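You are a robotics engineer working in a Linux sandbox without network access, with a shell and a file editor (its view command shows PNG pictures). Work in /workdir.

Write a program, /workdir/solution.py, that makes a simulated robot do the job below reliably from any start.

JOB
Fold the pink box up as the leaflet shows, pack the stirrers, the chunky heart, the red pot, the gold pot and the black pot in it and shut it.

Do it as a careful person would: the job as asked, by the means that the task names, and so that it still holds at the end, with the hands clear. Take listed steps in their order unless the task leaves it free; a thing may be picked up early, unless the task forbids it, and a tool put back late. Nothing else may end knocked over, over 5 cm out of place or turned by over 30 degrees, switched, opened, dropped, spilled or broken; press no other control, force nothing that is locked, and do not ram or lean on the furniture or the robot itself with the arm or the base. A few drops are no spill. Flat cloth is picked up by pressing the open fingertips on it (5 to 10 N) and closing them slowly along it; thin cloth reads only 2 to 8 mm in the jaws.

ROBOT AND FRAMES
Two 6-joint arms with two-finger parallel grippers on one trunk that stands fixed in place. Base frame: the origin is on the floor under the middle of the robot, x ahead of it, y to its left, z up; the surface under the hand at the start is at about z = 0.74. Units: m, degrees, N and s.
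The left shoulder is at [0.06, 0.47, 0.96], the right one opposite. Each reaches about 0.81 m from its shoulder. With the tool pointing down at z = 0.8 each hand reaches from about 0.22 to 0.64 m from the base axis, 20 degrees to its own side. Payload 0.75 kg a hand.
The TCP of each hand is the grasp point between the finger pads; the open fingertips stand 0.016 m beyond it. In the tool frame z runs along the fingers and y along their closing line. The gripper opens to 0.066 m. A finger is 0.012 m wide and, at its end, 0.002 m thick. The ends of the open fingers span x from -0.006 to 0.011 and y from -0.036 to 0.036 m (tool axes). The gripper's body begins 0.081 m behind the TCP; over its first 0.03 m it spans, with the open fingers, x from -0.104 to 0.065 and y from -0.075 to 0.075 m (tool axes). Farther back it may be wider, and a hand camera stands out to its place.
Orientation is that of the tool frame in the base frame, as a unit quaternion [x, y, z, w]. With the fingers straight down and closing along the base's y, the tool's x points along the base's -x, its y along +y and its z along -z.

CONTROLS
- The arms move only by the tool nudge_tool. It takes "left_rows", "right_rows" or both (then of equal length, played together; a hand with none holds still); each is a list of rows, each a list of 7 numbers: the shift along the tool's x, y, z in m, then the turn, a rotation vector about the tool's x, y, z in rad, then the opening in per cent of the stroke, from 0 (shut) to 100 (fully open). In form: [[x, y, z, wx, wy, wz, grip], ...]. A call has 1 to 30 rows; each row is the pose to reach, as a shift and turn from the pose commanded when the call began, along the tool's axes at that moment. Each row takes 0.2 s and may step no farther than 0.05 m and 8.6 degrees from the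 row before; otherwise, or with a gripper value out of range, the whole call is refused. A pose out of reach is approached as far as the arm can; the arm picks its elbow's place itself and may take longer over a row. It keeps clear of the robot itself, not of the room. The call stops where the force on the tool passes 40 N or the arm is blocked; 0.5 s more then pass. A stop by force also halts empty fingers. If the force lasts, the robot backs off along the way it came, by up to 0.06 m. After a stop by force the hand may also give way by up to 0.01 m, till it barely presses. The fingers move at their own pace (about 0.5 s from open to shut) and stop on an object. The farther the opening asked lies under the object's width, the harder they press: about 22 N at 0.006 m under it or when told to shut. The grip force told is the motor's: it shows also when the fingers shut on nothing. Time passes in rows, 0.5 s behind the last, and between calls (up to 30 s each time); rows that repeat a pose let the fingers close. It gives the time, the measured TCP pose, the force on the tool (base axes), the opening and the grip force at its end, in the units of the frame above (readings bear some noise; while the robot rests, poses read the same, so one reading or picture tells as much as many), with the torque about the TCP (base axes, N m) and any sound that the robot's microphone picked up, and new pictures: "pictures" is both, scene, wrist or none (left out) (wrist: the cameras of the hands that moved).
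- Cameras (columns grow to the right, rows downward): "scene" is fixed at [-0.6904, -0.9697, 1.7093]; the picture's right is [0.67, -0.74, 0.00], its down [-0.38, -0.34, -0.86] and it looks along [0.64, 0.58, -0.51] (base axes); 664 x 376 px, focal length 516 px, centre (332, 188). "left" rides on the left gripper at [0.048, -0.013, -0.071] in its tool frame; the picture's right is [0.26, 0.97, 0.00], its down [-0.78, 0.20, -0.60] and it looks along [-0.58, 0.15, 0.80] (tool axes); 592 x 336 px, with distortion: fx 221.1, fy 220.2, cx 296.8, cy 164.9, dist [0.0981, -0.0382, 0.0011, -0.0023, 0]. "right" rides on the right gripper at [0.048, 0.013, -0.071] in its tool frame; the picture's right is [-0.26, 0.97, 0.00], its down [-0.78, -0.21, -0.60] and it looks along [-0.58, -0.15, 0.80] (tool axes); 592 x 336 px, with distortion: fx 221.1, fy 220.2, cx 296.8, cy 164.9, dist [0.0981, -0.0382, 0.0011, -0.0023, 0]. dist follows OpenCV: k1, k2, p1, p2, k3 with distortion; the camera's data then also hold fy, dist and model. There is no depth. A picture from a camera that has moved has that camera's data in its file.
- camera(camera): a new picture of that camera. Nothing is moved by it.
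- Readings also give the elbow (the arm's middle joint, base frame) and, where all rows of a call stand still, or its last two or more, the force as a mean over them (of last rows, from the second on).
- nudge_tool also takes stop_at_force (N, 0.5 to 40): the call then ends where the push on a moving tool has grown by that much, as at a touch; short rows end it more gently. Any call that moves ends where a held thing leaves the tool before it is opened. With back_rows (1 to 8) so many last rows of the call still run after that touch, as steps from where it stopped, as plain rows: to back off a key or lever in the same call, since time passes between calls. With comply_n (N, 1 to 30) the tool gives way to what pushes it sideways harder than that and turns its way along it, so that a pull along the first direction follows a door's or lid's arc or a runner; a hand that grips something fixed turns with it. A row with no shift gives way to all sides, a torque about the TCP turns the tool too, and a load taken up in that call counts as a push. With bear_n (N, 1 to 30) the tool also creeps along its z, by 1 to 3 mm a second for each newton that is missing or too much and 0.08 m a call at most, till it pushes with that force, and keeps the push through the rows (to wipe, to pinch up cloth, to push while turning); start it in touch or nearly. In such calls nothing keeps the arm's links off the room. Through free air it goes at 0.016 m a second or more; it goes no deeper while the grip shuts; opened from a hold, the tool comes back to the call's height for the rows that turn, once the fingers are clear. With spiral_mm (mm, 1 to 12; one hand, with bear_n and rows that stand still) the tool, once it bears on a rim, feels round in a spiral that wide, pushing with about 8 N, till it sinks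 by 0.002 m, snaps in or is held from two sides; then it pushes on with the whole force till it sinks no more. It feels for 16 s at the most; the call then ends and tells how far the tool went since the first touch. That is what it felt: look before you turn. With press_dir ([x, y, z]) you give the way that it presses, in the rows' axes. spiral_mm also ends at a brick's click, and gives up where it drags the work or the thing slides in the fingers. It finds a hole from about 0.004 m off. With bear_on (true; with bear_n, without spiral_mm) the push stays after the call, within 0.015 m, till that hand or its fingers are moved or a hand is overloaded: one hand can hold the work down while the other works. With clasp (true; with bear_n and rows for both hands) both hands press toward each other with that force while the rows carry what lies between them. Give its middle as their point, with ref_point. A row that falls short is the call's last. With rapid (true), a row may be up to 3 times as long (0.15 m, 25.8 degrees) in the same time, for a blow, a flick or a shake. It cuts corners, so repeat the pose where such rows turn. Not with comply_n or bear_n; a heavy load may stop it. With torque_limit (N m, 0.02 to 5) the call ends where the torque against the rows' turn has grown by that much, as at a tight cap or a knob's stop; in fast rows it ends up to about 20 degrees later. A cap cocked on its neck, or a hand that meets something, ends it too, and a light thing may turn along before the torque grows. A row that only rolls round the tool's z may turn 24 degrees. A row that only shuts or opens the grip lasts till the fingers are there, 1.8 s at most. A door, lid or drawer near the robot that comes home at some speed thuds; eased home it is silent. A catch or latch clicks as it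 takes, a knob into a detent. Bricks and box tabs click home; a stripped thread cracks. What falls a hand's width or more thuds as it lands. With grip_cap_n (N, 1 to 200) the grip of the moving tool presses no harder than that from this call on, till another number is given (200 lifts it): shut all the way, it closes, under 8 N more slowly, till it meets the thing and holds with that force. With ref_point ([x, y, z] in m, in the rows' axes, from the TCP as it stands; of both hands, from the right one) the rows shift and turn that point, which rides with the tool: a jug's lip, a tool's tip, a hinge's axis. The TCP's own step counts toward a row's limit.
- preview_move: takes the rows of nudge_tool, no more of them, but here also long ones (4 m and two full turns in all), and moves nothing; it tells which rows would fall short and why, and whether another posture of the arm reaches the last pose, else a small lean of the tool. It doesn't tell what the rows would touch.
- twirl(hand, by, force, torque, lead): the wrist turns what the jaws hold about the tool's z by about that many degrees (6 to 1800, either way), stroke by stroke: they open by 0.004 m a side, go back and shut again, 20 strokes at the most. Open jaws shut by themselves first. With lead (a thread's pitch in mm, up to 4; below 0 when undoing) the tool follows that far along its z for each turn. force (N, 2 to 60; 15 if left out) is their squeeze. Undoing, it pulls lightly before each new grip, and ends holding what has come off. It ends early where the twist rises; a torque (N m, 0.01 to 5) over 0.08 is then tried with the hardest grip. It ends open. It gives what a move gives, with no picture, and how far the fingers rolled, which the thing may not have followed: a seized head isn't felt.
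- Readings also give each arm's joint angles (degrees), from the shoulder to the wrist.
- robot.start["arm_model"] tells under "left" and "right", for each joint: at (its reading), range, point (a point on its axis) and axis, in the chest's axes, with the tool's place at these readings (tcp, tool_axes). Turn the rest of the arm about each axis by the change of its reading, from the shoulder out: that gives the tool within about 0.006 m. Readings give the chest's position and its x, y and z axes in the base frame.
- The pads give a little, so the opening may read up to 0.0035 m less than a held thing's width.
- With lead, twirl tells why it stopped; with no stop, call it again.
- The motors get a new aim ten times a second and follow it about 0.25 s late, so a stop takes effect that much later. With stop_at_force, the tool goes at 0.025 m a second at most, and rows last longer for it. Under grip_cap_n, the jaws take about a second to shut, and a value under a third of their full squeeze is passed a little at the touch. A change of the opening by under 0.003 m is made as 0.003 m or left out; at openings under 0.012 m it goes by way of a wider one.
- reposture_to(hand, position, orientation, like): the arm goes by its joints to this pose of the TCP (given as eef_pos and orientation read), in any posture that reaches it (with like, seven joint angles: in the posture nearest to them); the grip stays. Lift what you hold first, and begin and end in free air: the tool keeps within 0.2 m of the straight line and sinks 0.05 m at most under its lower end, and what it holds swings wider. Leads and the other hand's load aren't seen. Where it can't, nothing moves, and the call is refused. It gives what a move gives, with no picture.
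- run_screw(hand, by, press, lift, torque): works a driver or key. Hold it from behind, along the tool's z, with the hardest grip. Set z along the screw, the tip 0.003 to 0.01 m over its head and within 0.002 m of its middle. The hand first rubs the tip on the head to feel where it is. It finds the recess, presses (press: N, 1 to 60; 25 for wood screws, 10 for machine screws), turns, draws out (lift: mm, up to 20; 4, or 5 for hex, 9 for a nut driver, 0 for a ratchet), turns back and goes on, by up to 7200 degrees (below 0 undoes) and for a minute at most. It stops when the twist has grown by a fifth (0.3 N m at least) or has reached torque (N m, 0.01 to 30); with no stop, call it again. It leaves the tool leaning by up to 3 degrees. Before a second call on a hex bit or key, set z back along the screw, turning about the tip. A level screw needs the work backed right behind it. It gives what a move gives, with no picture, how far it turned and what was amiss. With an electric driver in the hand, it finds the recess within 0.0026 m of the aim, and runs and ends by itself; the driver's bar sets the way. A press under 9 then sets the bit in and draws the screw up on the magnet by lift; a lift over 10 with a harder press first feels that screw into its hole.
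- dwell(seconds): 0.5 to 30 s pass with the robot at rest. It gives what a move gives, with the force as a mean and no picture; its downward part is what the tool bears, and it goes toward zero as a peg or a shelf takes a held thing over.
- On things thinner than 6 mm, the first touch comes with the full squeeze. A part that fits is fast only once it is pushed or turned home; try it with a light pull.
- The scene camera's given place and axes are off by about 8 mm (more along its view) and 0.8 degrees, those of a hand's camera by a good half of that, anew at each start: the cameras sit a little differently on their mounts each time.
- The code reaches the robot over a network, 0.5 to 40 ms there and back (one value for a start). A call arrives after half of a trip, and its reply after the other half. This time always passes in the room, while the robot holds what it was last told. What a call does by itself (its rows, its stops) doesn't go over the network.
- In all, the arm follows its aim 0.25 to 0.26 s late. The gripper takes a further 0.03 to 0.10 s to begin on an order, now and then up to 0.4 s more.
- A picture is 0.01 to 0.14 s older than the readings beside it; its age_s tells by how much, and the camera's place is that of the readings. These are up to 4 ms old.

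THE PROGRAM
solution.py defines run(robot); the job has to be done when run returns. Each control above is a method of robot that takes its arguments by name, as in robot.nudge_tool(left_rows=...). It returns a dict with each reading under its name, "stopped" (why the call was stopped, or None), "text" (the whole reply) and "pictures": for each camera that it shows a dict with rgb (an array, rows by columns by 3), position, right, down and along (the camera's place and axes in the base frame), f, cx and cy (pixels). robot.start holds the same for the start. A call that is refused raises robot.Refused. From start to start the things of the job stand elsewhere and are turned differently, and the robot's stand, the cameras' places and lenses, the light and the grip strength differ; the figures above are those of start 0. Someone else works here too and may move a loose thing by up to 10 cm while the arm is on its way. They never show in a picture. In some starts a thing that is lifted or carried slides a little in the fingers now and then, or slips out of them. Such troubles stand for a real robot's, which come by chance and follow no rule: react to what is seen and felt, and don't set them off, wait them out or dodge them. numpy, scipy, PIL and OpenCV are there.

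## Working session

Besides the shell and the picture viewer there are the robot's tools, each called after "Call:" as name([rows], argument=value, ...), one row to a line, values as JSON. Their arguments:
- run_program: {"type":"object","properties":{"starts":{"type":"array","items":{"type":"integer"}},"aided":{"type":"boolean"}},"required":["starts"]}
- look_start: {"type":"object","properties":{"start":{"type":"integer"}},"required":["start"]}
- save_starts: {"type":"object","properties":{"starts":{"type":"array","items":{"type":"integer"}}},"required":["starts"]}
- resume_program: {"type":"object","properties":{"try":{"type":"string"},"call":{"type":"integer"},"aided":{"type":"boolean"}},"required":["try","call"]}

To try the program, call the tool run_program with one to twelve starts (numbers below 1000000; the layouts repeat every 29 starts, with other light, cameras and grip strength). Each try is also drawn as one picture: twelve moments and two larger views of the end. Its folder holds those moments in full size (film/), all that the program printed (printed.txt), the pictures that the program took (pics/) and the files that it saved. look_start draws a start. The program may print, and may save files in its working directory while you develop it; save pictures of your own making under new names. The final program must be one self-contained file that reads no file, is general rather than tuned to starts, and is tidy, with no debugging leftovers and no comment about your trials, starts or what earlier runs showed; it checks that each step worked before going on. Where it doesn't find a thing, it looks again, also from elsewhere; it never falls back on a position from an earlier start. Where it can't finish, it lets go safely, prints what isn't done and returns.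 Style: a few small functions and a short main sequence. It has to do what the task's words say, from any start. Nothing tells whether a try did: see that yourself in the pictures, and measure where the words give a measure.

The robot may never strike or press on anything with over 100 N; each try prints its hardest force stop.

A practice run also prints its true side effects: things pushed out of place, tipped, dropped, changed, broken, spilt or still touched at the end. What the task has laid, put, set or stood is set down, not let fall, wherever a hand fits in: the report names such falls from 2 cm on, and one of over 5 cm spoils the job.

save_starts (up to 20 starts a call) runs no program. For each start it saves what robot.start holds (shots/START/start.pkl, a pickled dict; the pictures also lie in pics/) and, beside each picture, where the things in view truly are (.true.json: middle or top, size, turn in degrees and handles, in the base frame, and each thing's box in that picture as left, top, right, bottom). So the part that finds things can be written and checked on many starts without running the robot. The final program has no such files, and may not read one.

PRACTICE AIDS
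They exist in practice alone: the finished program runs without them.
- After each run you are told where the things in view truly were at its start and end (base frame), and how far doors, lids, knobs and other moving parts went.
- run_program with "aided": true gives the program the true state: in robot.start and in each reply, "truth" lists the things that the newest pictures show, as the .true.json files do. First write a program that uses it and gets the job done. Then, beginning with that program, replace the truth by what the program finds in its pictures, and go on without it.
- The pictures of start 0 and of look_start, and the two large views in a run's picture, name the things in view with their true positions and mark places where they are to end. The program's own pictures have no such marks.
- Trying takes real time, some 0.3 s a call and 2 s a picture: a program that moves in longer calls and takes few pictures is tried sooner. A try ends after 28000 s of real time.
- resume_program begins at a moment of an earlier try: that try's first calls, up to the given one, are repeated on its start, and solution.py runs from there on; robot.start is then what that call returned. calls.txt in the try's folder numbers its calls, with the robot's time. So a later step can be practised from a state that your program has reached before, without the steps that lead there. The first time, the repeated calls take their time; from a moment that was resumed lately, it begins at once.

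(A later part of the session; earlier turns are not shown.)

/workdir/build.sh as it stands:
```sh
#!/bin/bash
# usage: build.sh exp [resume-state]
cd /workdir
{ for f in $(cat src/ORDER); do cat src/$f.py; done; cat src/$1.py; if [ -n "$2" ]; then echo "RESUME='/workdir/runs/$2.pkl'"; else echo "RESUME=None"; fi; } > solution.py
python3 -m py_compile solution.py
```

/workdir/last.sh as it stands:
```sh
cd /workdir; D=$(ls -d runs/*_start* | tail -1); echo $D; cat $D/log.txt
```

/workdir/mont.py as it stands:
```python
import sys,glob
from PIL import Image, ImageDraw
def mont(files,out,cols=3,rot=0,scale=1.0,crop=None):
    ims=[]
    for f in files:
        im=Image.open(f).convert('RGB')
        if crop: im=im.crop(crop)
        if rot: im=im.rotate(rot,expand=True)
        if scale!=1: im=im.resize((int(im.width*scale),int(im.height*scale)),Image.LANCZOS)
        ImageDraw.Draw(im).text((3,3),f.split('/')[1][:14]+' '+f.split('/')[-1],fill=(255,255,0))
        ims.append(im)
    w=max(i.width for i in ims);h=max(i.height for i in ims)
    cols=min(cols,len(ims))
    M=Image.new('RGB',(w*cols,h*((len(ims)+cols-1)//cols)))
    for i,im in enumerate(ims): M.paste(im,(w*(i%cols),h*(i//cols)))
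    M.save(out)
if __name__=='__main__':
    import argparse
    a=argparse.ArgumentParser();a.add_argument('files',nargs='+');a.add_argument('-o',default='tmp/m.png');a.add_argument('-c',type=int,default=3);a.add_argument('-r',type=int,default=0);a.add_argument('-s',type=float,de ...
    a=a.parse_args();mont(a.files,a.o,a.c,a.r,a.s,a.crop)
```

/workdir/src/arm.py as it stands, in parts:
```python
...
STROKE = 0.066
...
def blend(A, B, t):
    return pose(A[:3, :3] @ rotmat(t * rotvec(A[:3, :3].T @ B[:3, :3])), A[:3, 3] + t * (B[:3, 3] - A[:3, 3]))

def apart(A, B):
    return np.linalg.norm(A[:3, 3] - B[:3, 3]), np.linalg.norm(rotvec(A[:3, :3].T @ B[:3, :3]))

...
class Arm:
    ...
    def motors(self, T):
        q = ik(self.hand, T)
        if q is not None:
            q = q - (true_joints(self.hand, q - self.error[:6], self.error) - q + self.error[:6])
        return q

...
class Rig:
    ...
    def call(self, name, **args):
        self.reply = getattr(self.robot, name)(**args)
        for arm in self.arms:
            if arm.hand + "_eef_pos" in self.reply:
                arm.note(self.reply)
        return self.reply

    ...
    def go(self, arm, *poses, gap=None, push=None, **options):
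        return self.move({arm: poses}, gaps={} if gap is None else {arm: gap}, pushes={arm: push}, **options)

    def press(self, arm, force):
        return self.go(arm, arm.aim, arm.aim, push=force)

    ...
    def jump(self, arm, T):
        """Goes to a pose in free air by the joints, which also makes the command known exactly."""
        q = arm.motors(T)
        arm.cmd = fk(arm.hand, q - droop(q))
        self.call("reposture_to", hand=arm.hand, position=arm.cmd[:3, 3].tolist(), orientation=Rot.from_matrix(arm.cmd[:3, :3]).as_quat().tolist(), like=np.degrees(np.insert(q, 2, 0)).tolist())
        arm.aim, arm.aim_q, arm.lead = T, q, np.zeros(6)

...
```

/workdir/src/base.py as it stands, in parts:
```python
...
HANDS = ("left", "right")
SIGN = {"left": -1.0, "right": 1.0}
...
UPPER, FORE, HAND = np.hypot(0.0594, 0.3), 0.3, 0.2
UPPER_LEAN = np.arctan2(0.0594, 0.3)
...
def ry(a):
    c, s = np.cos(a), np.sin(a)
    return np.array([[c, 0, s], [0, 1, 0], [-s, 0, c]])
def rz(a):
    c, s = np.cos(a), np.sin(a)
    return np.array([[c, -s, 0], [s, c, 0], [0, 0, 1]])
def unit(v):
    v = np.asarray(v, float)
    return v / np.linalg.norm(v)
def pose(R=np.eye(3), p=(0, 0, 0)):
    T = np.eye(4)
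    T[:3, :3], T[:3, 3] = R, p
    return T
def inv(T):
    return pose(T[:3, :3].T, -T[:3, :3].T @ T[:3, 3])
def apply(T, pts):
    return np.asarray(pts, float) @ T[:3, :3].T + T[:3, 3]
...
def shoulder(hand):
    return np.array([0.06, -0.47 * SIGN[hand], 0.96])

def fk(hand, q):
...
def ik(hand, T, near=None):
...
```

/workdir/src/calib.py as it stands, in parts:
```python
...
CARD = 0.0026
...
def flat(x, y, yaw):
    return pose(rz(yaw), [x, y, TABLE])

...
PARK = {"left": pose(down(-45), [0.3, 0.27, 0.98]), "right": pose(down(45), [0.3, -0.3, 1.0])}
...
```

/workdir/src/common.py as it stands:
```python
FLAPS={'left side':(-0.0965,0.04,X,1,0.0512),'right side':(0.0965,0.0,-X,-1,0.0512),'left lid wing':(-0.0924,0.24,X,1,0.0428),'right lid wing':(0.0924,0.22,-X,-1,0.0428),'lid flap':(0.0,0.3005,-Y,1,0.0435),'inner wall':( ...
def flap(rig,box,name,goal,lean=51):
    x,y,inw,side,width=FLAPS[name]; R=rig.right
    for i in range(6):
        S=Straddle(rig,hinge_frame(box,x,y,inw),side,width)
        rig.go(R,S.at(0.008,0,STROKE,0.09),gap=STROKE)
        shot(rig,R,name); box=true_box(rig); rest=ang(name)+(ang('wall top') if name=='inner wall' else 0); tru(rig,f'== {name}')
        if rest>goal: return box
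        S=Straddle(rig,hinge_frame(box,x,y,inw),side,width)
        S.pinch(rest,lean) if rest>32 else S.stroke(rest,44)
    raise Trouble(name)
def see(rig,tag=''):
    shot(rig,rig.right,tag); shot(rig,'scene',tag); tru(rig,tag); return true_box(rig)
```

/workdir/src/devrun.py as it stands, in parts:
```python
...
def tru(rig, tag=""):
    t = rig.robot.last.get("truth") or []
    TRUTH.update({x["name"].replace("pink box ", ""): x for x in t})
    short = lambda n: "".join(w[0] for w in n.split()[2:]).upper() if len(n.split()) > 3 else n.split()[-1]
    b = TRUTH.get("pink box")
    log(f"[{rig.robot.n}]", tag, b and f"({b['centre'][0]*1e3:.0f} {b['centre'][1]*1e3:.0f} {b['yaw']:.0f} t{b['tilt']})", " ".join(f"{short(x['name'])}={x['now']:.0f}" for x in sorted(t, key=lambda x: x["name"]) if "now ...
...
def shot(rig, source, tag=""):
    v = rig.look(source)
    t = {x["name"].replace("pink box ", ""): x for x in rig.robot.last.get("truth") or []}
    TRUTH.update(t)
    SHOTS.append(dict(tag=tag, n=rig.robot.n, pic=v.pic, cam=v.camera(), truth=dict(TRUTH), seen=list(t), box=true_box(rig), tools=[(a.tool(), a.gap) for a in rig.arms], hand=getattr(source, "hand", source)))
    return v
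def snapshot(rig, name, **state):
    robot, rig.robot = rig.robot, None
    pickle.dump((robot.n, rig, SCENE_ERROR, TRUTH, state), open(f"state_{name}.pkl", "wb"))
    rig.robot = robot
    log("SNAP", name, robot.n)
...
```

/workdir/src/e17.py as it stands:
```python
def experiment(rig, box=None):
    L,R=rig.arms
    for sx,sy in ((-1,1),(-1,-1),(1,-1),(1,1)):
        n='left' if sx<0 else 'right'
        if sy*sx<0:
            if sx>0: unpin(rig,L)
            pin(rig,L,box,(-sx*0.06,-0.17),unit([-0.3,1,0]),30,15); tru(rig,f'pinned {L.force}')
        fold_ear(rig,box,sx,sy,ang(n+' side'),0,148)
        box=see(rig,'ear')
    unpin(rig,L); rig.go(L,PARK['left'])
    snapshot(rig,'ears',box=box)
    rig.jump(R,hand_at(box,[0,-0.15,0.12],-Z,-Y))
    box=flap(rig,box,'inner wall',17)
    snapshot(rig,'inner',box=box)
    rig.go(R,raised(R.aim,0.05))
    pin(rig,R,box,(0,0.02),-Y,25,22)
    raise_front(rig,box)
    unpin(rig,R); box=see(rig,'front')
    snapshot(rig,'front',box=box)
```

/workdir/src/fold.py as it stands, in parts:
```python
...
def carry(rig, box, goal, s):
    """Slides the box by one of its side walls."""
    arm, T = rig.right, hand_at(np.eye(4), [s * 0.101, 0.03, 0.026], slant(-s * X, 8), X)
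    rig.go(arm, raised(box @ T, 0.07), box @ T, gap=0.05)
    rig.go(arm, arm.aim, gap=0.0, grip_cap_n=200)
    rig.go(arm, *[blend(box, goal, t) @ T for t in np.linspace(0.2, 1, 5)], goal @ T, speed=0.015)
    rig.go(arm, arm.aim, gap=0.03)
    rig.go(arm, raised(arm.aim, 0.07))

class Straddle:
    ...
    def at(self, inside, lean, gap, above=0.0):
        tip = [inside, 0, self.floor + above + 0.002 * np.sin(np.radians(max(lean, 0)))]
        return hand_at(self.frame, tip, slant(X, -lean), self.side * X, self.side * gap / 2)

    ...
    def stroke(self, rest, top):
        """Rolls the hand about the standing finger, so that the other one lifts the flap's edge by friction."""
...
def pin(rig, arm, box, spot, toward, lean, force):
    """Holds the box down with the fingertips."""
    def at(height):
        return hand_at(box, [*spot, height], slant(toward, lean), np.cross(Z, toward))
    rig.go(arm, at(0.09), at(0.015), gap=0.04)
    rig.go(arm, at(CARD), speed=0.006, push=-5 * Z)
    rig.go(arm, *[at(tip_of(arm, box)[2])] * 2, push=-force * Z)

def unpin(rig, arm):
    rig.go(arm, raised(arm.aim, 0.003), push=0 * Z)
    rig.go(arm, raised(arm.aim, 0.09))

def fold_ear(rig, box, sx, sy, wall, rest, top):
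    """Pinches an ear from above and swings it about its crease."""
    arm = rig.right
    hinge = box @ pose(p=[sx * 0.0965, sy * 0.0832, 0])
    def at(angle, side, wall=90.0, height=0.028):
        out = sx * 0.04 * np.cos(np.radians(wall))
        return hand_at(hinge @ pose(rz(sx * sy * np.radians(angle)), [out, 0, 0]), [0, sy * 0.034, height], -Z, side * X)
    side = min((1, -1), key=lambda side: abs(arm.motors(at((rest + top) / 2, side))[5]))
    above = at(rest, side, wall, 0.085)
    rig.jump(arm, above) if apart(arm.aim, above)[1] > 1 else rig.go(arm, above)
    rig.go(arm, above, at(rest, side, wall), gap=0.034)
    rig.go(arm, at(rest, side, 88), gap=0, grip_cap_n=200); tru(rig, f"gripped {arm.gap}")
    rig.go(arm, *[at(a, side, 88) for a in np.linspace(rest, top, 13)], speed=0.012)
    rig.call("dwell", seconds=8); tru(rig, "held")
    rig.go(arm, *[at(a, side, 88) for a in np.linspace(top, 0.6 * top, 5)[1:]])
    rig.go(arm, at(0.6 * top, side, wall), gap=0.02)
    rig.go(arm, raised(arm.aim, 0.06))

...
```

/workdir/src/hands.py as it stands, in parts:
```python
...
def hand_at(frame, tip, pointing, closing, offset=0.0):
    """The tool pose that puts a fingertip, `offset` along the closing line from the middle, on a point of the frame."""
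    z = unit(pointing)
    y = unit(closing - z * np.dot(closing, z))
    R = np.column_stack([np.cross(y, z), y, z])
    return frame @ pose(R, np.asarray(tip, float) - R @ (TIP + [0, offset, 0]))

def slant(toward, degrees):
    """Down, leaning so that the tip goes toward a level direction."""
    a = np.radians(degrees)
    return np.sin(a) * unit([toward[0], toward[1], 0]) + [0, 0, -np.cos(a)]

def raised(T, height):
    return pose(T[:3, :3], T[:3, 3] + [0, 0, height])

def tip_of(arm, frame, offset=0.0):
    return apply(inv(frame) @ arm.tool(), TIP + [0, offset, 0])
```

```bash
cd /workdir; ./last.sh | cut -c1-170 | grep -v '^ *[~^]*$'
```

```text
runs/033_start20
[135] pinned [ 2.7 -4.7  7.5] (371 -200 179 t0) LS=74 RS=79
[138] gripped 0.0018 (373 -199 180 t1) FW=-3 LS=90
[141] held (372 -199 180 t0) LBE=149 LS=89 RS=79
[146] ear (374 -199 -180 t0) LBE=86 LS=75 RS=79
[149] gripped 0.0018 (378 -197 -179 t2) BW=-2 FW=2 LBE=86 LFE=-2 LS=89 RS=79
[152] held (373 -200 -180 t0) LBE=86 LFE=142 LS=87 RS=79
[157] ear (371 -200 180 t0) LBE=86 LFE=84 LS=75 RS=79
[162] pinned [ 3.9 -4.2 11.9] (372 -201 180 t0) LBE=86 LFE=84 LS=75 RS=79
STOP 163 stopped (right hand): the force on the tool passed its limit at 40 N (the readings are from after the stop) (hand on the other arm); the commanded pos
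  ! 164 right hand out of reach, approached as far as the arm can: row 2 (row 2: the arm would meet the other arm; short by 0.035 m and 1.0 degrees)
  ! 165 right hand out of reach, approached as far as the arm can: row 4 (row 4: the arm would meet the other arm; short by 0.014 m and 6.0 degrees)
[165] gripped 0.0 (372 -201 180 t0) LBE=86 LFE=84 LS=75 RS=79
  ! 166 right hand out of reach, approached as far as the arm can: row 1 (row 1: the arm would meet the other arm; short by 0.017 m and 5.0 degrees)
[167] held (372 -201 180 t0) LBE=86 LFE=84 LS=75 RS=79
[172] ear (371 -201 180 t0) LBE=86 LFE=84 LS=75 RS=75
[175] gripped 0.0018 (370 -201 179 t2) BW=2 LFE=84 RS=90
[178] held (320 -170 -154 t0) LBE=86 LFE=84 LS=75 RBE=120 RS=92
[183] ear (325 -168 -156 t0) LBE=86 LFE=84 LS=75 RBE=63 RS=82
SNAP ears 186
[189] == inner wall (326 -170 -156 t0) LBE=86 LFE=84 LS=75 RBE=63 RS=80
[194] shut B[-52.5   0.1] A[8.7 2.4] gap 0.0612 8.0 F 20 (326 -168 -156 t0) LBE=86 LFE=84 LS=75 RBE=63 RFE=2 RS=80
[202] == inner wall (327 -171 -155 t0) LBE=86 LFE=84 LS=75 RBE=63 RFE=2 RS=79 WT=4
[207] shut B[-52.5  -0.1] A[9.3 2.3] gap 0.0618 8.1 F 18 (327 -170 -155 t0) LBE=86 LFE=84 LS=75 RBE=63 RFE=2 RS=79 WT=5
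[215] == inner wall (328 -171 -155 t0) LBE=86 LFE=84 LS=75 RBE=63 RFE=2 RS=79 WT=6
[220] shut B[-50.5   1.1] A[10.7  2.5] gap 0.0612 8.7 F 20 (329 -171 -155 t0) LBE=86 LFE=84 LS=75 RBE=63 RS=79 WT=6
[228] == inner wall (329 -171 -155 t0) LBE=86 LFE=84 LS=75 RBE=63 RS=79 WT=7
[233] shut B[-50.8   1.2] A[10.7  2.5] gap 0.0615 8.9 F 20 (329 -171 -155 t0) LBE=86 LFE=84 LS=75 RBE=63 RS=79 WT=7
[241] == inner wall (330 -172 -154 t0) LBE=86 LFE=84 LS=75 RBE=63 RS=79 WT=8
[246] shut B[-51.1   1.1] A[10.4  2.3] gap 0.0615 8.1 F 19 (330 -172 -154 t0) LBE=86 LFE=84 LS=75 RBE=63 RS=79 WT=8
[254] == inner wall (330 -172 -154 t0) LBE=86 LFE=84 LS=75 RBE=63 RS=79 WT=8
[259] shut B[-50.6   1.4] A[9.7 2.5] gap 0.0603 7.5 F 21 (330 -172 -154 t0) LBE=86 LFE=84 LS=75 RBE=63 RS=79 WT=9
Traceback (most recent call last):
  File "solution.py", line 705, in run
    experiment(rig, **state)
  File "solution.py", line 736, in experiment
    box=flap(rig,box,'inner wall',17)
  File "solution.py", line 721, in flap
    raise Trouble(name)
<run_path>.Trouble: inner wall
real 95 cpu 2
```

```bash
cd /workdir; cat hist.py; python3 - <<'E'
import pickle
h=pickle.load(open('runs/033_start20/hist.pkl','rb'))
for n,name,r in h:
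    if 194<=n<=199 or 246<=n<=251:
        t={x['name']:x.get('now') for x in r.get('truth',[])}
        print(n,name,r['right_finger_gap'],r['right_gripper_force'],r['right_contact_force'],t.get('pink box wall top'),t.get('pink box inner wall'),t.get('pink box front wall'), 'short' in r['text'])
E
python3 mont.py runs/033_start20/film/0[3-8]* -c 3 -s 0.7 -o tmp/m.png
```

```text
import pickle,sys,glob,numpy as np
d=sorted(glob.glob('runs/*_start*'))[-1] if len(sys.argv)<4 else sys.argv[3]
a,b=int(sys.argv[1]),int(sys.argv[2])
for n,name,r in pickle.load(open(d+'/hist.pkl','rb')):
    if a<=n<=b and 'right_eef_pos' in r:
        t={x['name']:x for x in r.get('truth',[])}; B=t.get('pink box',{})
        print(n,name[:5],r['time'],*[f"{h[0]} {r[h+'_eef_pos']} g{r[h+'_finger_gap']} {r[h+'_gripper_force']} F{r[h+'_contact_force']}" for h in ('left','right')],B.get('centre'),B.get('yaw'))
194 nudge_tool 0.0612 8.0 [1.5, 8.3, 18.3] 1.2 0.1 -0.1 False
195 nudge_tool 0.0606 7.6 [4.3, 11.5, 16.5] 8.8 8.3 -0.1 False
196 nudge_tool 0.06 7.5 [4.8, 9.2, 18.7] 13.7 13.1 -0.1 False
197 nudge_tool 0.0585 8.6 [3.7, 9.4, 18.0] 20.6 14.9 -0.1 False
198 nudge_tool 0.0483 0.1 [0.0, 3.7, 21.2] 4.1 -1.6 -0.2 False
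199 nudge_tool 0.066 0.1 [-1.8, -2.2, -4.4] 4.3 -1.5 -0.0 False
246 nudge_tool 0.0615 8.1 [0.2, 5.4, 18.2] 8.2 -0.7 -0.2 False
247 nudge_tool 0.0609 8.5 [3.4, 11.6, 16.3] 16.3 5.9 -0.1 False
248 nudge_tool 0.06 8.1 [3.7, 9.4, 18.7] 21.6 10.2 -0.1 False
249 nudge_tool 0.0597 9.5 [2.0, 7.1, 20.4] 24.7 12.8 -0.3 False
250 nudge_tool 0.0498 0.0 [-0.5, 2.7, 24.1] 8.2 -1.1 -0.2 False
251 nudge_tool 0.0657 0.0 [-2.5, -2.9, -4.0] 8.2 -1.1 -0.0 False
```

View /workdir/tmp/m.png

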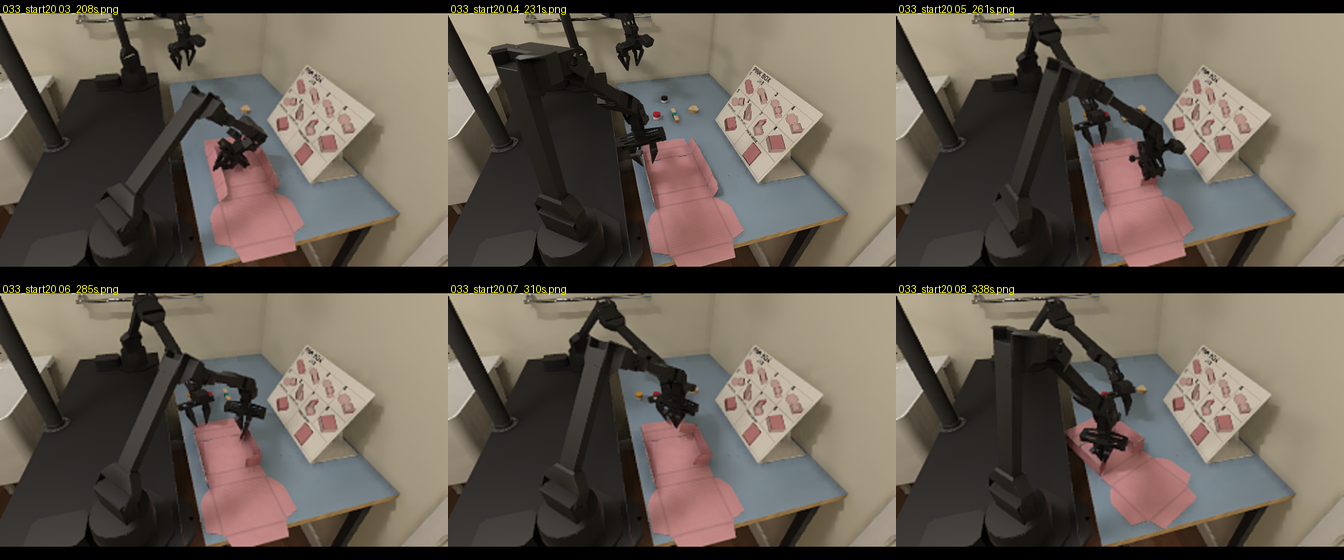

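```bash
cd /workdir; cat > clear.py <<'E'
exec(''.join(open(f'src/{f}.py').read() for f in 'base cam arm calib hands fold'.split()))
def balls(hand,T,gap=0.0):
    b=[(0.004,s*(gap/2+0.002+0.2*d),0.016-d,0.005+0.22*d) for s in(-1,1) for d in np.arange(0,0.09,0.015)]
    b+=[(0,y,-0.1,0.022) for y in np.linspace(-0.055,0.055,6)]+[(x,y,-0.1,0.024) for x in(-0.04,-0.08) for y in (-0.012,0.012)]+[(0.05,0,-0.085,0.025)]
    b+=[(0,0,z,0.035) for z in(-0.13,-0.16,-0.2)]
    b=np.array(b); P=np.c_[apply(T,b[:,:3]),b[:,3]]
    q=ik(hand,T)
    if q is None: return None
    e=shoulder(hand)+rz(SIGN[hand]*q[0])@ry(q[1]+UPPER_LEAN)[:,2]*UPPER; w=T[:3,3]-HAND*T[:3,2]
    return np.r_[P,[[*(w+(e-w)*t),0.035] for t in np.linspace(0,1,10)]]
def clear(TL,TR,gl=0.0,gr=0.0):
    a,b=balls('left',TL,gl),balls('right',TR,gr)
    if a is None or b is None: return np.nan
    return (np.linalg.norm(a[:,None,:3]-b[None,:,:3],axis=2)-a[:,None,3]-b[None,:,3]).min()
def Q(hand,T):
    q=ik(hand,T); return None if q is None else np.degrees(q).round()
E
cat > tmp/c1.py <<'E'
exec(open('clear.py').read())
box=flat(0.37,-0.2,np.pi)
for sx,sy in ((-1,-1),(1,-1),(-1,1),(1,1)):
    for side in (1,-1):
        path=[hand_at(box@pose(rz(sx*sy*np.radians(a)),[sx*0.0965,sy*0.0832,0]),[0,sy*0.034,0.028],-Z,side*X) for a in np.linspace(0,148,8)]
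        q6=np.degrees(np.unwrap([ik('right',T)[5] for T in path])).round()
        print(sx,sy,'side',side,'q6',q6[[0,-1]],'motor dir',(inv(box)@path[0])[:2,0].round(1)*-1)
        if sy>0 or abs(q6).max()>165: continue
        for name,spot,tw,lean,cl in (('old',(-sx*.06,-.17),unit([-.3,1,0]),30,None),('flat',(-sx*.06,-.185),Y,35,None),('roll+',(-sx*.08,-.185),Y,35,Y),('roll-',(-sx*.08,-.185),Y,35,-Y),('out',(-sx*.06,-.185),unit([sx*0.5,1,0]),35,None)):
            T=hand_at(box,[*spot,CARD],slant(tw,lean),np.cross(Z,tw) if cl is None else cl)
            print('    ',name,Q('left',T),round(min(clear(T,P,0.04 if cl is None else 0) for P in path)*1e3))
E
python3 tmp/c1.py
```

```text
-1 -1 side 1 q6 [ -46. -198.] motor dir [-0. -1.]
-1 -1 side -1 q6 [133. -18.] motor dir [-0.  1.]
     old [ 61.  42.  93.  22.  17. -31.] 33
     flat [ 56.  41.  97.  60.  22. -87.] 49
     roll+ [ 58.  40. 101.  66.  19. 178.] 84
     roll- [ 57.  40. 100.  64.  20.  -1.] 59
     out [ 63.  39. 102.   7.   4.  -8.] 53
1 -1 side 1 q6 [-29. 112.] motor dir [-0. -1.]
     old [ 50.  52.  71.  23.  31. -41.] -1
     flat [ 45.  53.  73.  43.  37. -77.] 9
     roll+ [  43.   55.   69.   42.   39. -166.] 28
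     roll- [43. 56. 67. 41. 40. 14.] 55
     out [ 42.  63.  52.  39.  62. -93.] 13
1 -1 side -1 q6 [151. 293.] motor dir [-0.  1.]
-1 1 side 1 q6 [-69.  87.] motor dir [-0. -1.]
-1 1 side -1 q6 [110. 268.] motor dir [-0.  1.]
1 1 side 1 q6 [ -54. -195.] motor dir [-0. -1.]
1 1 side -1 q6 [125. -15.] motor dir [-0.  1.]
```

```bash
cd /workdir; python3 - <<'E'
s=open('src/arm.py').read()
s=s.replace('''    def press(self, arm''','''    def swing(self, arm, T, **options):
        """Goes to a pose in free air, with the wrist rolling the way that its stop allows."""
        roll = arm.motors(T)[5] - arm.aim_q[5]
        start = arm.aim @ pose(rz(SIGN[arm.hand] * roll))
        return self.go(arm, *[blend(start, T, t) @ pose(rz(SIGN[arm.hand] * roll * (t - 1))) for t in np.linspace(0, 1, 7)[1:]], **options)

    def press(self, arm''')
open('src/arm.py','w').write(s)
s=open('src/fold.py').read()
s=s.replace("slant(toward, lean), np.cross(Z, toward))\n    rig.go(arm, at(0.09), at(0.015), gap=0.04)","slant(toward, lean), -Y)\n    rig.swing(arm, at(0.09), gap=0)\n    rig.go(arm, at(0.015))")
s=s.replace("    rig.jump(arm, above) if apart(arm.aim, above)[1] > 1 else rig.go(arm, above)\n    rig.go(arm, above, at(rest, side, wall), gap=0.034)","    rig.swing(arm, above, gap=0.034)\n    rig.go(arm, at(rest, side, wall))")
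open('src/fold.py','w').write(s)
s=open('src/common.py').read()
s=s.replace("rig.go(R,S.at(0.008,0,STROKE,0.09),gap=STROKE)","rig.swing(R,S.at(0.008,0,STROKE,0.09),gap=STROKE)").replace("S.stroke(rest,44)","S.stroke(rest,28 if name=='inner wall' else 44)")
open('src/common.py','w').write(s)
s=open('src/e17.py').read()
s=s.replace("(-sx*0.06,-0.17),unit([-0.3,1,0]),30,15","(-sx*0.075,-0.183),Y,35,12").replace("    rig.jump(R,hand_at(box,[0,-0.15,0.12],-Z,-Y))\n","").replace("'inner wall',17","'inner wall',7").replace("(0,0.02),-Y,25","(0,0.03),-Y,25")
open('src/e17.py','w').write(s)
E
cat > tmp/c2.py <<'E'
exec(open('clear.py').read())
for h in HANDS:
    q=np.radians([30,30,80,10,60,10]); T=fk(h,q); print(Q(h,T@pose(rz(SIGN[h]*0.5))))
box=flat(0.37,-0.2,np.pi)
P=hand_at(box,[0,0.03,CARD],slant(-Y,25),-Y); print(Q('right',P))
for y,z in ((-0.215,0.1),(-0.18,0.004),(-0.14,0.035),(-0.082,0.04)):
    T=hand_at(box,[0,y,z],slant(Y,38),-Y,0.033); print(Q('left',T),clear(T,P,0.066))
E
python3 tmp/c2.py; ./build.sh e17 032_start20/state_sides
```

```text
[30. 30. 80. 10. 60. 39.]
[30. 30. 80. 10. 60. 39.]
[ 25.  28. 121.  51.  29. -20.]
[48. 32. 88. 43. 38. 18.] 0.16394478036159554
[51. 47. 81. 50. 30. 11.] 0.14478581618731434
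[53. 49. 70. 39. 35. 26.] 0.09853712316643534
[57. 59. 48. 29. 43. 40.] 0.04109089426257117
```

Call:
resume_program(try="032_start20", call=132, aided=true)

```text
start 20: the program ran to its end; ended at 459 s after 105 calls; force stops 0; side effects: none; picture: runs/034_start20/film.png
truly, at the start (base frame, m): pink box middle [0.382, -0.135, 0.741], turned 173.0 degrees; stirrers middle [0.476, 0.175, 0.748], turned -93.0 degrees; pink box inside top [0.382, -0.137, 0.743], turned 173.0 degrees; chunky heart middle [0.579, 0.203, 0.749], turned -89.0 degrees; red pot middle [0.386, 0.18, 0.755], turned -136.0 degrees; gold pot middle [0.303, 0.199, 0.755], turned -81.0 degrees; black pot middle [0.461, 0.333, 0.755], turned 150.0 degrees; pink box right front ear middle [0.276, -0.008, 0.741], turned to -0.0 degrees (shut 90.0, open 0.0); pink box right side middle [0.261, -0.12, 0.741], turned to 0.0 degrees (shut 90.0, open 0.0); pink box front wall middle [0.397, -0.024, 0.741], turned to -0.0 degrees (shut 90.0, open 0.0); pink box wall top middle [0.4, 0.005, 0.741], turned to -0.0 degrees (shut 90.0, open 0.0); pink box inner wall middle [0.404, 0.033, 0.741], turned to -0.0 degrees (shut 90.0, open 0.0); pink box right back ear middle [0.247, -0.23, 0.741], turned to 0.0 degrees (shut 90.0, open 0.0); pink box back wall middle [0.368, -0.246, 0.741], turned to -0.0 degrees (shut 90.0, open 0.0); pink box left front ear middle [0.518, -0.039, 0.741], turned to -0.0 degrees (shut 90.0, open 0.0); pink box left side middle [0.504, -0.15, 0.741], turned to 0.0 degrees (shut 90.0, open 0.0)
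truly, at the end (base frame, m): pink box middle [0.37, -0.22, 0.741], turned -179.0 degrees; stirrers middle [0.476, 0.175, 0.748], turned -93.0 degrees; pink box inside top [0.37, -0.221, 0.743], turned -179.0 degrees; chunky heart middle [0.579, 0.203, 0.749], turned -89.0 degrees; red pot middle [0.386, 0.18, 0.755], turned -136.0 degrees; gold pot middle [0.303, 0.199, 0.755], turned -81.0 degrees; black pot middle [0.461, 0.333, 0.755], turned 150.0 degrees; pink box inner wall middle [0.369, -0.089, 0.811], turned to 1.1 degrees (shut 90.0, open 0.0); pink box left back ear middle [0.447, -0.303, 0.774], turned to 87.0 degrees (shut 90.0, open 0.0); pink box right back ear middle [0.297, -0.305, 0.772], turned to 87.0 degrees (shut 90.0, open 0.0); pink box wall top middle [0.369, -0.101, 0.785], turned to 11.0 degrees (shut 90.0, open 0.0); pink box back wall middle [0.371, -0.332, 0.741], turned to -0.0 degrees (shut 90.0, open 0.0); pink box left side middle [0.473, -0.218, 0.766], turned to 74.6 degrees (shut 90.0, open 0.0); pink box right side middle [0.269, -0.221, 0.767], turned to 78.6 degrees (shut 90.0, open 0.0); pink box front wall middle [0.369, -0.117, 0.762], turned to 52.8 degrees (shut 90.0, open 0.0); pink box left front ear middle [0.444, -0.133, 0.774], turned to 85.5 degrees (shut 90.0, open 0.0)
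truly, parts that move: pink box right front ear turns from 90 (shut) to 0 (open) degrees: -0 at the start, -0.3 to 148.6 on the way, 88.1 at the end; pink box right side turns from 90 (shut) to 0 (open) degrees: 0 at the start, 0 to 90.7 on the way, 78.6 at the end; pink box front wall turns from 90 (shut) to 0 (open) degrees: -0 at the start, -3.2 to 94.1 on the way, 52.8 at the end; pink box wall top turns from 90 (shut) to 0 (open) degrees: -0 at the start, -0.2 to 25 on the way, 11 at the end; pink box inner wall turns from 90 (shut) to 0 (open) degrees: -0 at the start, -1.2 to 14.4 on the way, 1.1 at the end; pink box right back ear turns from 90 (shut) to 0 (open) degrees: 0 at the start, -0.3 to 147.3 on the way, 87 at the end; pink box back wall turns from 90 (shut) to 0 (open) degrees: -0 at the start, -2.3 to 0.8 on the way, -0 at the end; pink box left front ear turns from 90 (shut) to 0 (open) degrees: -0 at the start, -1.6 to 144.6 on the way, 85.5 at the end
```

```bash
cd /workdir; ./last.sh | cut -c1-170 | grep -v '^ *[~^]*$'
```

```text
runs/034_start20
[136] pinned [-1.7  2.6  9.7] (372 -202 179 t0) LS=74 RS=79
[139] gripped 0.0018 (374 -203 179 t1) FW=-3 LBE=2 LS=90
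[142] held (373 -203 179 t1) LBE=147 LS=89
[147] ear (374 -203 179 t0) LBE=87 LS=75
[150] gripped 0.0018 (378 -202 -180 t2) BW=-2 FW=2 LBE=87 LFE=-2 LS=89 RS=79
[153] held (374 -203 179 t0) LBE=87 LFE=145 LS=87 RS=79
[158] ear (372 -204 179 t0) LBE=87 LFE=86 LS=75 RS=79
[164] pinned [-3.2  1.4 11.8] (372 -205 179 t0) LBE=87 LFE=86 LS=75 RS=79
[167] gripped 0.0018 (372 -205 179 t0) LFE=86 LS=75 RS=90
[170] held (372 -205 179 t0) LFE=86 LS=75 RFE=149 RS=90
[175] ear (372 -205 179 t0) LBE=87 LFE=86 LS=75 RFE=88 RS=80
[178] gripped 0.0018 (371 -205 178 t0) LFE=85 RS=90
[181] held (371 -205 178 t0) LBE=87 LFE=85 RBE=147 RFE=88 RS=89
[186] ear (370 -205 178 t0) LBE=87 LFE=85 RBE=87 RS=80
SNAP ears 189
[191] == inner wall (370 -205 178 t0) LBE=87 LFE=85 LS=75 RBE=87 RFE=88 RS=80
[196] shut B[-52.9   1.1] A[8.9 3.3] gap 0.0618 9.5 F 20 (371 -203 178 t0) LBE=87 LFE=85 LS=75 RBE=87 RFE=88 RS=80
[200] held 28 B[-38.   28.7] A[11.1  3.4] gap 0.0552 6.9 F 18 (370 -210 180 t0) IW=13 LBE=87 LFE=85 LS=75 RBE=87 RFE=88 RS=80 WT=20
[204] == inner wall (370 -213 180 t0) LBE=87 LFE=85 LS=75 RBE=87 RFE=88 RS=80 WT=6
[209] shut B[-51.4   2.2] A[10.4  3.1] gap 0.0618 8.7 F 20 (370 -213 180 t0) LBE=87 LFE=85 LS=75 RBE=87 RFE=88 RS=80 WT=7
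[213] held 28 B[-39.8  29.5] A[10.2  3.4] gap 0.0564 8.2 F 20 (370 -216 -179 t0) IW=13 LBE=87 LFE=85 LS=75 RBE=87 RFE=88 RS=80 WT=25
[217] == inner wall (369 -219 -179 t0) LBE=87 LFE=85 LS=75 RBE=87 RFE=88 RS=80 WT=9
SNAP inner 217
[224] under [-0.0035 -0.1839  0.0041] (370 -219 -179 t0) FW=2 LBE=87 LFE=85 LS=75 RBE=87 RS=80 WT=12
[225] up [-0.0042 -0.1699  0.0223] (370 -219 -179 t0) FW=10 IW=6 LBE=87 LFE=85 LS=75 RBE=87 RFE=88 WT=18
[226] up [-0.0079 -0.148   0.0325] (370 -219 -179 t0) FW=24 IW=7 LBE=87 LFE=85 LS=75 RBE=87 RFE=88 WT=21
[227] up [-0.0103 -0.1239  0.0364] (370 -219 -179 t0) FW=47 LBE=87 LFE=85 LS=75 RBE=87 RFE=88 WT=11
[228] up [-0.0106 -0.1074  0.0409] (370 -219 -179 t0) FW=67 LBE=87 LFE=85 LS=75 RBE=87 RFE=88 WT=11
[229] up [-0.0104 -0.0942  0.0433] (370 -219 -179 t0) FW=85 LBE=87 LFE=88 LS=75 RBE=87 RFE=88 WT=11
[230] up [-0.0108 -0.088   0.0434] (370 -219 -179 t0) FW=93 LBE=87 LFE=102 LS=75 RBE=87 RFE=110 WT=11
[231] held [-0.0107 -0.0873  0.0433] (371 -219 -179 t0) FW=94 LBE=87 LFE=105 LS=75 RBE=87 RFE=115 WT=11
[237] front (370 -220 -179 t0) FW=53 LBE=87 LFE=86 LS=75 RBE=87 RS=79 WT=11
SNAP front 237
real 88 cpu 2
```

```bash
cd /workdir; cat >> src/fold.py <<'E'

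def roll_inner(rig, box):
    """The left hand's leading finger lays the inner wall over and down while the other backs the front wall; a pinch clicks the tabs home."""
    arm = rig.left
    def at(u, z, lean, gap):
        return hand_at(box, [0, u / 1000 - 0.0865, z / 1000], slant(Y, lean), -Y, -gap / 2000)
    rig.swing(arm, at(-75, 130, 15, 50), gap=0.05)
    rig.go(arm, at(-75, 72, 15, 50))
    for u, z, lean, gap in ((-35, 74, 15, 50), (-10, 76, 15, 50), (10, 73, 15, 50), (24, 65, 15, 48), (31, 55, 15, 42), (33, 40, 15, 38), (28, 25, 12, 31), (19, 13, 5, 20), (11, 9, 0, 13)):
        rig.go(arm, at(u, z, lean, gap), gap=[gap / 1000], speed=0.003); tru(rig, f"{u} {z} {(tip_of(arm, box, -arm.gap / 2)[1:] * 1e3 + [86.5, 0]).round()} {arm.gap} {arm.squeeze}")
    rig.go(arm, at(8, 9, 0, 9), gap=0, grip_cap_n=200)
    rig.call("dwell", seconds=3); tru(rig, f"pinched {arm.gap} {arm.squeeze}")
    shot(rig, "scene")
    rig.go(arm, arm.aim, gap=0.035); tru(rig, "open")
    rig.go(arm, raised(arm.aim, 0.1))
E
cat > src/e18.py <<'E'
def experiment(rig, box=None):
    L,R=rig.arms
    rig.swing(L,PARK['left'])
    carry(rig,box,flat(0.365,-0.09,np.pi),1); box=see(rig,'carried')
    pin(rig,R,box,(0,0.055),-Y,35,22)
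    snapshot(rig,'pinned',box=box)
    roll_inner(rig,box)
    unpin(rig,R); shot(rig,L); box=see(rig,'rolled')
    snapshot(rig,'rolled',box=box)
E
python3 - <<'E'
s=open('/workdir/src/fold.py').read()
s=s.replace("    rig.go(arm, raised(box @ T, 0.07), box @ T, gap=0.05)\n","    rig.swing(arm, raised(box @ T, 0.07), gap=0.05)\n    rig.go(arm, box @ T)\n")
open('/workdir/src/fold.py','w').write(s)
E
./build.sh e18 034_start20/state_front
```

```text
(no output)
```

Call:
resume_program(try="034_start20", call=237, aided=true)

```text
start 20: the program ran to its end; ended at 511 s after 34 calls; force stops 0; side effects: none; picture: runs/035_start20/film.png
truly, at the start (base frame, m): pink box middle [0.382, -0.135, 0.741], turned 173.0 degrees; stirrers middle [0.476, 0.175, 0.748], turned -93.0 degrees; pink box inside top [0.382, -0.137, 0.743], turned 173.0 degrees; chunky heart middle [0.579, 0.203, 0.749], turned -89.0 degrees; red pot middle [0.386, 0.18, 0.755], turned -136.0 degrees; gold pot middle [0.303, 0.199, 0.755], turned -81.0 degrees; black pot middle [0.461, 0.333, 0.755], turned 150.0 degrees; pink box right front ear middle [0.276, -0.008, 0.741], turned to -0.0 degrees (shut 90.0, open 0.0); pink box right side middle [0.261, -0.12, 0.741], turned to 0.0 degrees (shut 90.0, open 0.0); pink box front wall middle [0.397, -0.024, 0.741], turned to -0.0 degrees (shut 90.0, open 0.0); pink box wall top middle [0.4, 0.005, 0.741], turned to -0.0 degrees (shut 90.0, open 0.0); pink box inner wall middle [0.404, 0.033, 0.741], turned to -0.0 degrees (shut 90.0, open 0.0); pink box right back ear middle [0.247, -0.23, 0.741], turned to 0.0 degrees (shut 90.0, open 0.0); pink box back wall middle [0.368, -0.246, 0.741], turned to -0.0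 degrees (shut 90.0, open 0.0); pink box left front ear middle [0.518, -0.039, 0.741], turned to -0.0 degrees (shut 90.0, open 0.0); pink box left side middle [0.504, -0.15, 0.741], turned to 0.0 degrees (shut 90.0, open 0.0)
truly, at the end (base frame, m): pink box middle [0.371, -0.088, 0.741], turned 179.0 degrees; stirrers middle [0.476, 0.175, 0.748], turned -93.0 degrees; pink box inside top [0.371, -0.09, 0.743], turned 179.0 degrees; chunky heart middle [0.579, 0.203, 0.749], turned -89.0 degrees; red pot middle [0.386, 0.18, 0.755], turned -136.0 degrees; gold pot middle [0.303, 0.199, 0.755], turned -81.0 degrees; black pot middle [0.461, 0.333, 0.755], turned 150.0 degrees; pink box inner wall middle [0.373, -0.004, 0.809], turned to 1.6 degrees (shut 90.0, open 0.0); pink box wall top middle [0.373, 0.018, 0.79], turned to 71.8 degrees (shut 90.0, open 0.0); pink box front wall middle [0.373, 0.009, 0.765], turned to 64.9 degrees (shut 90.0, open 0.0); pink box left back ear middle [0.453, -0.175, 0.778], turned to 86.9 degrees (shut 90.0, open 0.0); pink box right back ear middle [0.287, -0.171, 0.777], turned to 86.9 degrees (shut 90.0, open 0.0); pink box left front ear middle [0.457, -0.013, 0.778], turned to 102.2 degrees (shut 90.0, open 0.0); pink box back wall middle [0.368, -0.2, 0.742], turned to 0.2 degrees (shut 90.0, open 0.0); pink box right front ear middle [0.291, -0.009, 0.777], turned to 102.7 degrees (shut 90.0, open 0.0); pink box left side middle [0.48, -0.091, 0.764], turned to 60.3 degrees (shut 90.0, open 0.0)
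truly, parts that move: pink box right front ear turns from 90 (shut) to 0 (open) degrees: -0 at the start, -0.3 to 172 on the way, 102.7 at the end; pink box right side turns from 90 (shut) to 0 (open) degrees: 0 at the start, 0 to 90.7 on the way, 79.7 at the end; pink box front wall turns from 90 (shut) to 0 (open) degrees: -0 at the start, -3.2 to 112.3 on the way, 64.9 at the end; pink box wall top turns from 90 (shut) to 0 (open) degrees: -0 at the start, -0.2 to 124.7 on the way, 71.8 at the end; pink box inner wall turns from 90 (shut) to 0 (open) degrees: -0 at the start, -3.8 to 14.4 on the way, 1.6 at the end; pink box right back ear turns from 90 (shut) to 0 (open) degrees: 0 at the start, -0.3 to 147.3 on the way, 86.9 at the end; pink box back wall turns from 90 (shut) to 0 (open) degrees: -0 at the start, -2.3 to 0.8 on the way, 0.2 at the end; pink box left front ear turns from 90 (shut) to 0 (open) degrees: -0 at the start, -1.6 to 172 on the way, 102.2 at the end
```

```bash
cd /workdir; ./last.sh | cut -c1-170 | grep -v '^ *[~^]*$'
```

```text
runs/035_start20
[246] carried (368 -89 179 t0) FW=52 LBE=87 RBE=87 RFE=88 RS=80 WT=11
SNAP pinned 250
[253] -35 74 [-37.  75.] 0.0498 0.0 (371 -88 179 t0) FW=70 IW=2 LBE=87 LFE=85 LS=74 RBE=87 RFE=88 WT=12
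[254] -10 76 [-12.  76.] 0.0498 0.0 (371 -88 179 t0) FW=83 IW=2 LBE=87 LFE=87 LS=74 RBE=87 RFE=88 WT=13
[255] 10 73 [ 7. 75.] 0.0495 0.1 (371 -88 179 t0) FW=94 IW=5 LBE=87 LFE=106 LS=74 RBE=87 RFE=118 WT=19
[256] 24 65 [22. 68.] 0.0495 0.0 (371 -88 179 t0) FW=103 IW=9 LBE=87 LFE=139 LS=69 RBE=87 RFE=149 WT=28
[257] 31 55 [29. 61.] 0.0423 0.0 (371 -88 179 t0) FW=106 IW=10 LBE=87 LFE=146 LS=67 RBE=87 RFE=151 WT=44
[258] 33 40 [36. 52.] 0.0393 0.0 (371 -88 179 t0) FW=110 IW=9 LBE=87 LFE=156 LS=64 RBE=87 RFE=156 WT=62
[259] 28 25 [36. 40.] 0.0324 0.6 (371 -88 179 t0) FW=112 IW=9 LBE=87 LFE=164 LS=60 RBE=87 RFE=164 WT=86
[260] 19 13 [30. 36.] 0.0231 13.7 (371 -88 179 t0) FW=112 IW=4 LBE=87 LFE=172 LS=57 RBE=87 RFE=172 WT=108
[261] 11 9 [29. 36.] 0.0216 28.2 (371 -88 179 t0) FW=112 IW=-2 LBE=87 LFE=172 LS=57 RBE=87 RFE=172 WT=113
[263] pinched 0.0171 28.0 (371 -88 179 t0) FW=110 IW=-4 LBE=87 LFE=171 LS=57 RBE=87 RFE=172 WT=125
[265] open (371 -88 179 t0) FW=105 IW=6 LBE=87 LFE=171 LS=59 RBE=87 RFE=171 WT=122
[271] rolled (371 -88 179 t0) FW=65 IW=2 LBE=87 LFE=102 LS=60 RBE=87 RFE=103 WT=72
SNAP rolled 271
real 23 cpu 1
```

```bash
cd /workdir; python3 - <<'E'
s=open('src/fold.py').read()
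old=s[s.index("    rig.swing(arm, at(-75, 130"):s.index("    rig.go(arm, at(8, 9, 0, 9)")]
new='''    rig.swing(arm, at(-75, 140, 15, 60), gap=0.06)
    rig.go(arm, at(-75, 92, 15, 60), at(-45, 95, 15, 60))
    for u, z, lean, gap in ((-14, 99, 15, 60), (5, 98, 15, 60), (21, 92, 15, 60), (35, 78, 15, 60), (43, 60, 15, 56), (43, 42, 15, 49), (36, 26, 12, 40), (27, 17, 8, 29), (18, 11, 4, 20), (11, 9, 0, 13)):
        rig.go(arm, at(u, z, lean, gap), gap=[gap / 1000], speed=0.0012); tru(rig, f"{u} {z} {(tip_of(arm, box, -arm.gap / 2)[1:] * 1e3 + [86.5, 0]).round()} {arm.gap} {arm.squeeze}")
'''
s=s.replace(old,new)
open('src/fold.py','w').write(s)
E
cat > src/e18.py <<'E'
def experiment(rig, box=None):
    L,R=rig.arms
    roll_inner(rig,box)
    unpin(rig,R); shot(rig,L); box=see(rig,'rolled')
    snapshot(rig,'rolled',box=box)
E
./build.sh e18 035_start20/state_pinned
```

```text
(no output)
```

Call:
resume_program(try="035_start20", call=250, aided=true)

```text
start 20: the program ran to its end; ended at 528 s after 22 calls; force stops 0; side effects: kit box inner is still touched; picture: runs/036_start20/film.png
truly, at the start (base frame, m): pink box middle [0.382, -0.135, 0.741], turned 173.0 degrees; stirrers middle [0.476, 0.175, 0.748], turned -93.0 degrees; pink box inside top [0.382, -0.137, 0.743], turned 173.0 degrees; chunky heart middle [0.579, 0.203, 0.749], turned -89.0 degrees; red pot middle [0.386, 0.18, 0.755], turned -136.0 degrees; gold pot middle [0.303, 0.199, 0.755], turned -81.0 degrees; black pot middle [0.461, 0.333, 0.755], turned 150.0 degrees; pink box right front ear middle [0.276, -0.008, 0.741], turned to -0.0 degrees (shut 90.0, open 0.0); pink box right side middle [0.261, -0.12, 0.741], turned to 0.0 degrees (shut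 90.0, open 0.0); pink box front wall middle [0.397, -0.024, 0.741], turned to -0.0 degrees (shut 90.0, open 0.0); pink box wall top middle [0.4, 0.005, 0.741], turned to -0.0 degrees (shut 90.0, open 0.0); pink box inner wall middle [0.404, 0.033, 0.741], turned to -0.0 degrees (shut 90.0, open 0.0); pink box right back ear middle [0.247, -0.23, 0.741], turned to 0.0 degrees (shut 90.0, open 0.0); pink box back wall middle [0.368, -0.246, 0.741], turned to -0.0 degrees (shut 90.0, open 0.0); pink box left front ear middle [0.518, -0.039, 0.741], turned to -0.0 degrees (shut 90.0, open 0.0); pink box left side middle [0.504, -0.15, 0.741], turned to 0.0 degrees (shut 90.0, open 0.0)
truly, at the end (base frame, m): pink box middle [0.372, -0.091, 0.742], turned 178.0 degrees; pink box inside top [0.372, -0.093, 0.743], turned 178.0 degrees; chunky heart middle [0.579, 0.203, 0.749], turned -89.0 degrees; red pot middle [0.386, 0.18, 0.755], turned -136.0 degrees; gold pot middle [0.303, 0.199, 0.755], turned -81.0 degrees; black pot middle [0.461, 0.333, 0.755], turned 150.0 degrees; pink box inner wall middle [0.375, 0.005, 0.824], turned to 1.7 degrees (shut 90.0, open 0.0); pink box wall top middle [0.375, 0.003, 0.796], turned to 2.2 degrees (shut 90.0, open 0.0); pink box front wall middle [0.375, -0.001, 0.767], turned to 81.9 degrees (shut 90.0, open 0.0); pink box left back ear middle [0.454, -0.178, 0.778], turned to 86.9 degrees (shut 90.0, open 0.0); pink box right back ear middle [0.287, -0.173, 0.777], turned to 86.9 degrees (shut 90.0, open 0.0); pink box left front ear middle [0.458, -0.012, 0.778], turned to 92.9 degrees (shut 90.0, open 0.0); pink box back wall middle [0.369, -0.203, 0.742], turned to 0.0 degrees (shut 90.0, open 0.0); pink box right front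 ear middle [0.293, -0.007, 0.777], turned to 93.4 degrees (shut 90.0, open 0.0); pink box left side middle [0.481, -0.094, 0.764], turned to 60.3 degrees (shut 90.0, open 0.0); pink box right side middle [0.264, -0.088, 0.765], turned to 63.9 degrees (shut 90.0, open 0.0)
truly, parts that move: pink box right front ear turns from 90 (shut) to 0 (open) degrees: -0 at the start, -0 to 157.4 on the way, 93.4 at the end; pink box right side turns from 90 (shut) to 0 (open) degrees: 0 at the start, 0 to 82 on the way, 63.9 at the end; pink box front wall turns from 90 (shut) to 0 (open) degrees: -0 at the start, -0 to 118.8 on the way, 81.9 at the end; pink box wall top turns from 90 (shut) to 0 (open) degrees: -0 at the start, -8.8 to 11 on the way, 2.2 at the end; pink box inner wall turns from 90 (shut) to 0 (open) degrees: -0 at the start, -7.1 to 1.7 on the way, 1.7 at the end; pink box right back ear turns from 90 (shut) to 0 (open) degrees: 0 at the start, 0 to 87 on the way, 86.9 at the end; pink box back wall turns from 90 (shut) to 0 (open) degrees: -0 at the start, -0 to 0.2 on the way, 0 at the end; pink box left front ear turns from 90 (shut) to 0 (open) degrees: -0 at the start, -0 to 156.7 on the way, 92.9 at the end
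```

```bash
cd /workdir; ./last.sh | cut -c1-170 | grep -v '^ *[~^]*$' | sed 's/ .BE=8.//g'
```

```text
runs/036_start20
[253] -14 99 [-15. 101.] 0.06 0.1 (371 -88 179 t0) FW=52 LFE=85 LS=74 RFE=88 RS=80 WT=11
[254] 5 98 [  4. 100.] 0.06 0.3 (371 -88 179 t0) FW=56 LFE=85 LS=74 RFE=88 RS=80 WT=11
[255] 21 92 [20. 93.] 0.06 0.2 (371 -88 179 t0) FW=63 LFE=85 LS=74 RFE=88 RS=80 WT=11
[256] 35 78 [33. 80.] 0.06 0.1 (371 -88 179 t0) FW=72 LFE=85 LS=74 RFE=88 RS=80 WT=11
[257] 43 60 [46. 74.] 0.057 0.0 (371 -88 179 t0) FW=86 LFE=88 LS=74 RFE=89 RS=80 WT=11
[258] 43 42 [50. 65.] 0.0483 0.1 (371 -88 179 t0) FW=100 LFE=129 LS=68 RFE=145 RS=74 WT=11
[259] 36 26 [49. 59.] 0.0387 0.1 (371 -88 179 t0) FW=110 LFE=152 LS=60 RFE=152 RS=60 WT=10
[260] 27 17 [45. 53.] 0.0291 0.4 (371 -88 179 t0) FW=116 IW=-5 LFE=154 LS=53 RFE=156 RS=53 WT=2
[261] 18 11 [38. 49.] 0.0192 0.1 (371 -88 179 t0) FW=119 IW=-7 LFE=157 LS=49 RFE=157 RS=49 WT=-7
[262] 11 9 [18. 27.] 0.0141 3.8 (371 -88 179 t0) FW=113 IW=-6 LFE=143 LS=50 RFE=144 RS=51 WT=-9
[264] pinched 0.0027 32.8 (372 -89 178 t0) FW=97 LFE=102 LS=59 RFE=104 RS=62 WT=-2
[266] open (373 -89 178 t0) FW=81 LFE=93 LS=60 RFE=94 RS=64
[272] rolled (372 -91 178 t0) FW=82 IW=2 LFE=93 LS=60 RFE=93 RS=64 WT=2
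SNAP rolled 272
real 22 cpu 1
```

```bash
cd /workdir; python3 - <<'E'
s=open('src/fold.py').read()
s=s.replace("at(-75, 92, 15, 60), at(-45, 95, 15, 60))","at(-75, 78, 15, 60), at(-45, 84, 15, 60))")
s=s.replace("((-14, 99, 15, 60), (5, 98, 15, 60), (21, 92, 15, 60), (35, 78, 15, 60), (43, 60, 15, 56), (43, 42, 15, 49), (36, 26, 12, 40)","((-14, 94, 15, 60), (5, 94, 15, 60), (20, 88, 15, 60), (33, 76, 15, 60), (40, 58, 15, 56), (40, 42, 15, 46), (34, 27, 12, 38)")
open('src/fold.py','w').write(s)
E
./build.sh e18 035_start20/state_pinned
```

```text
(no output)
```

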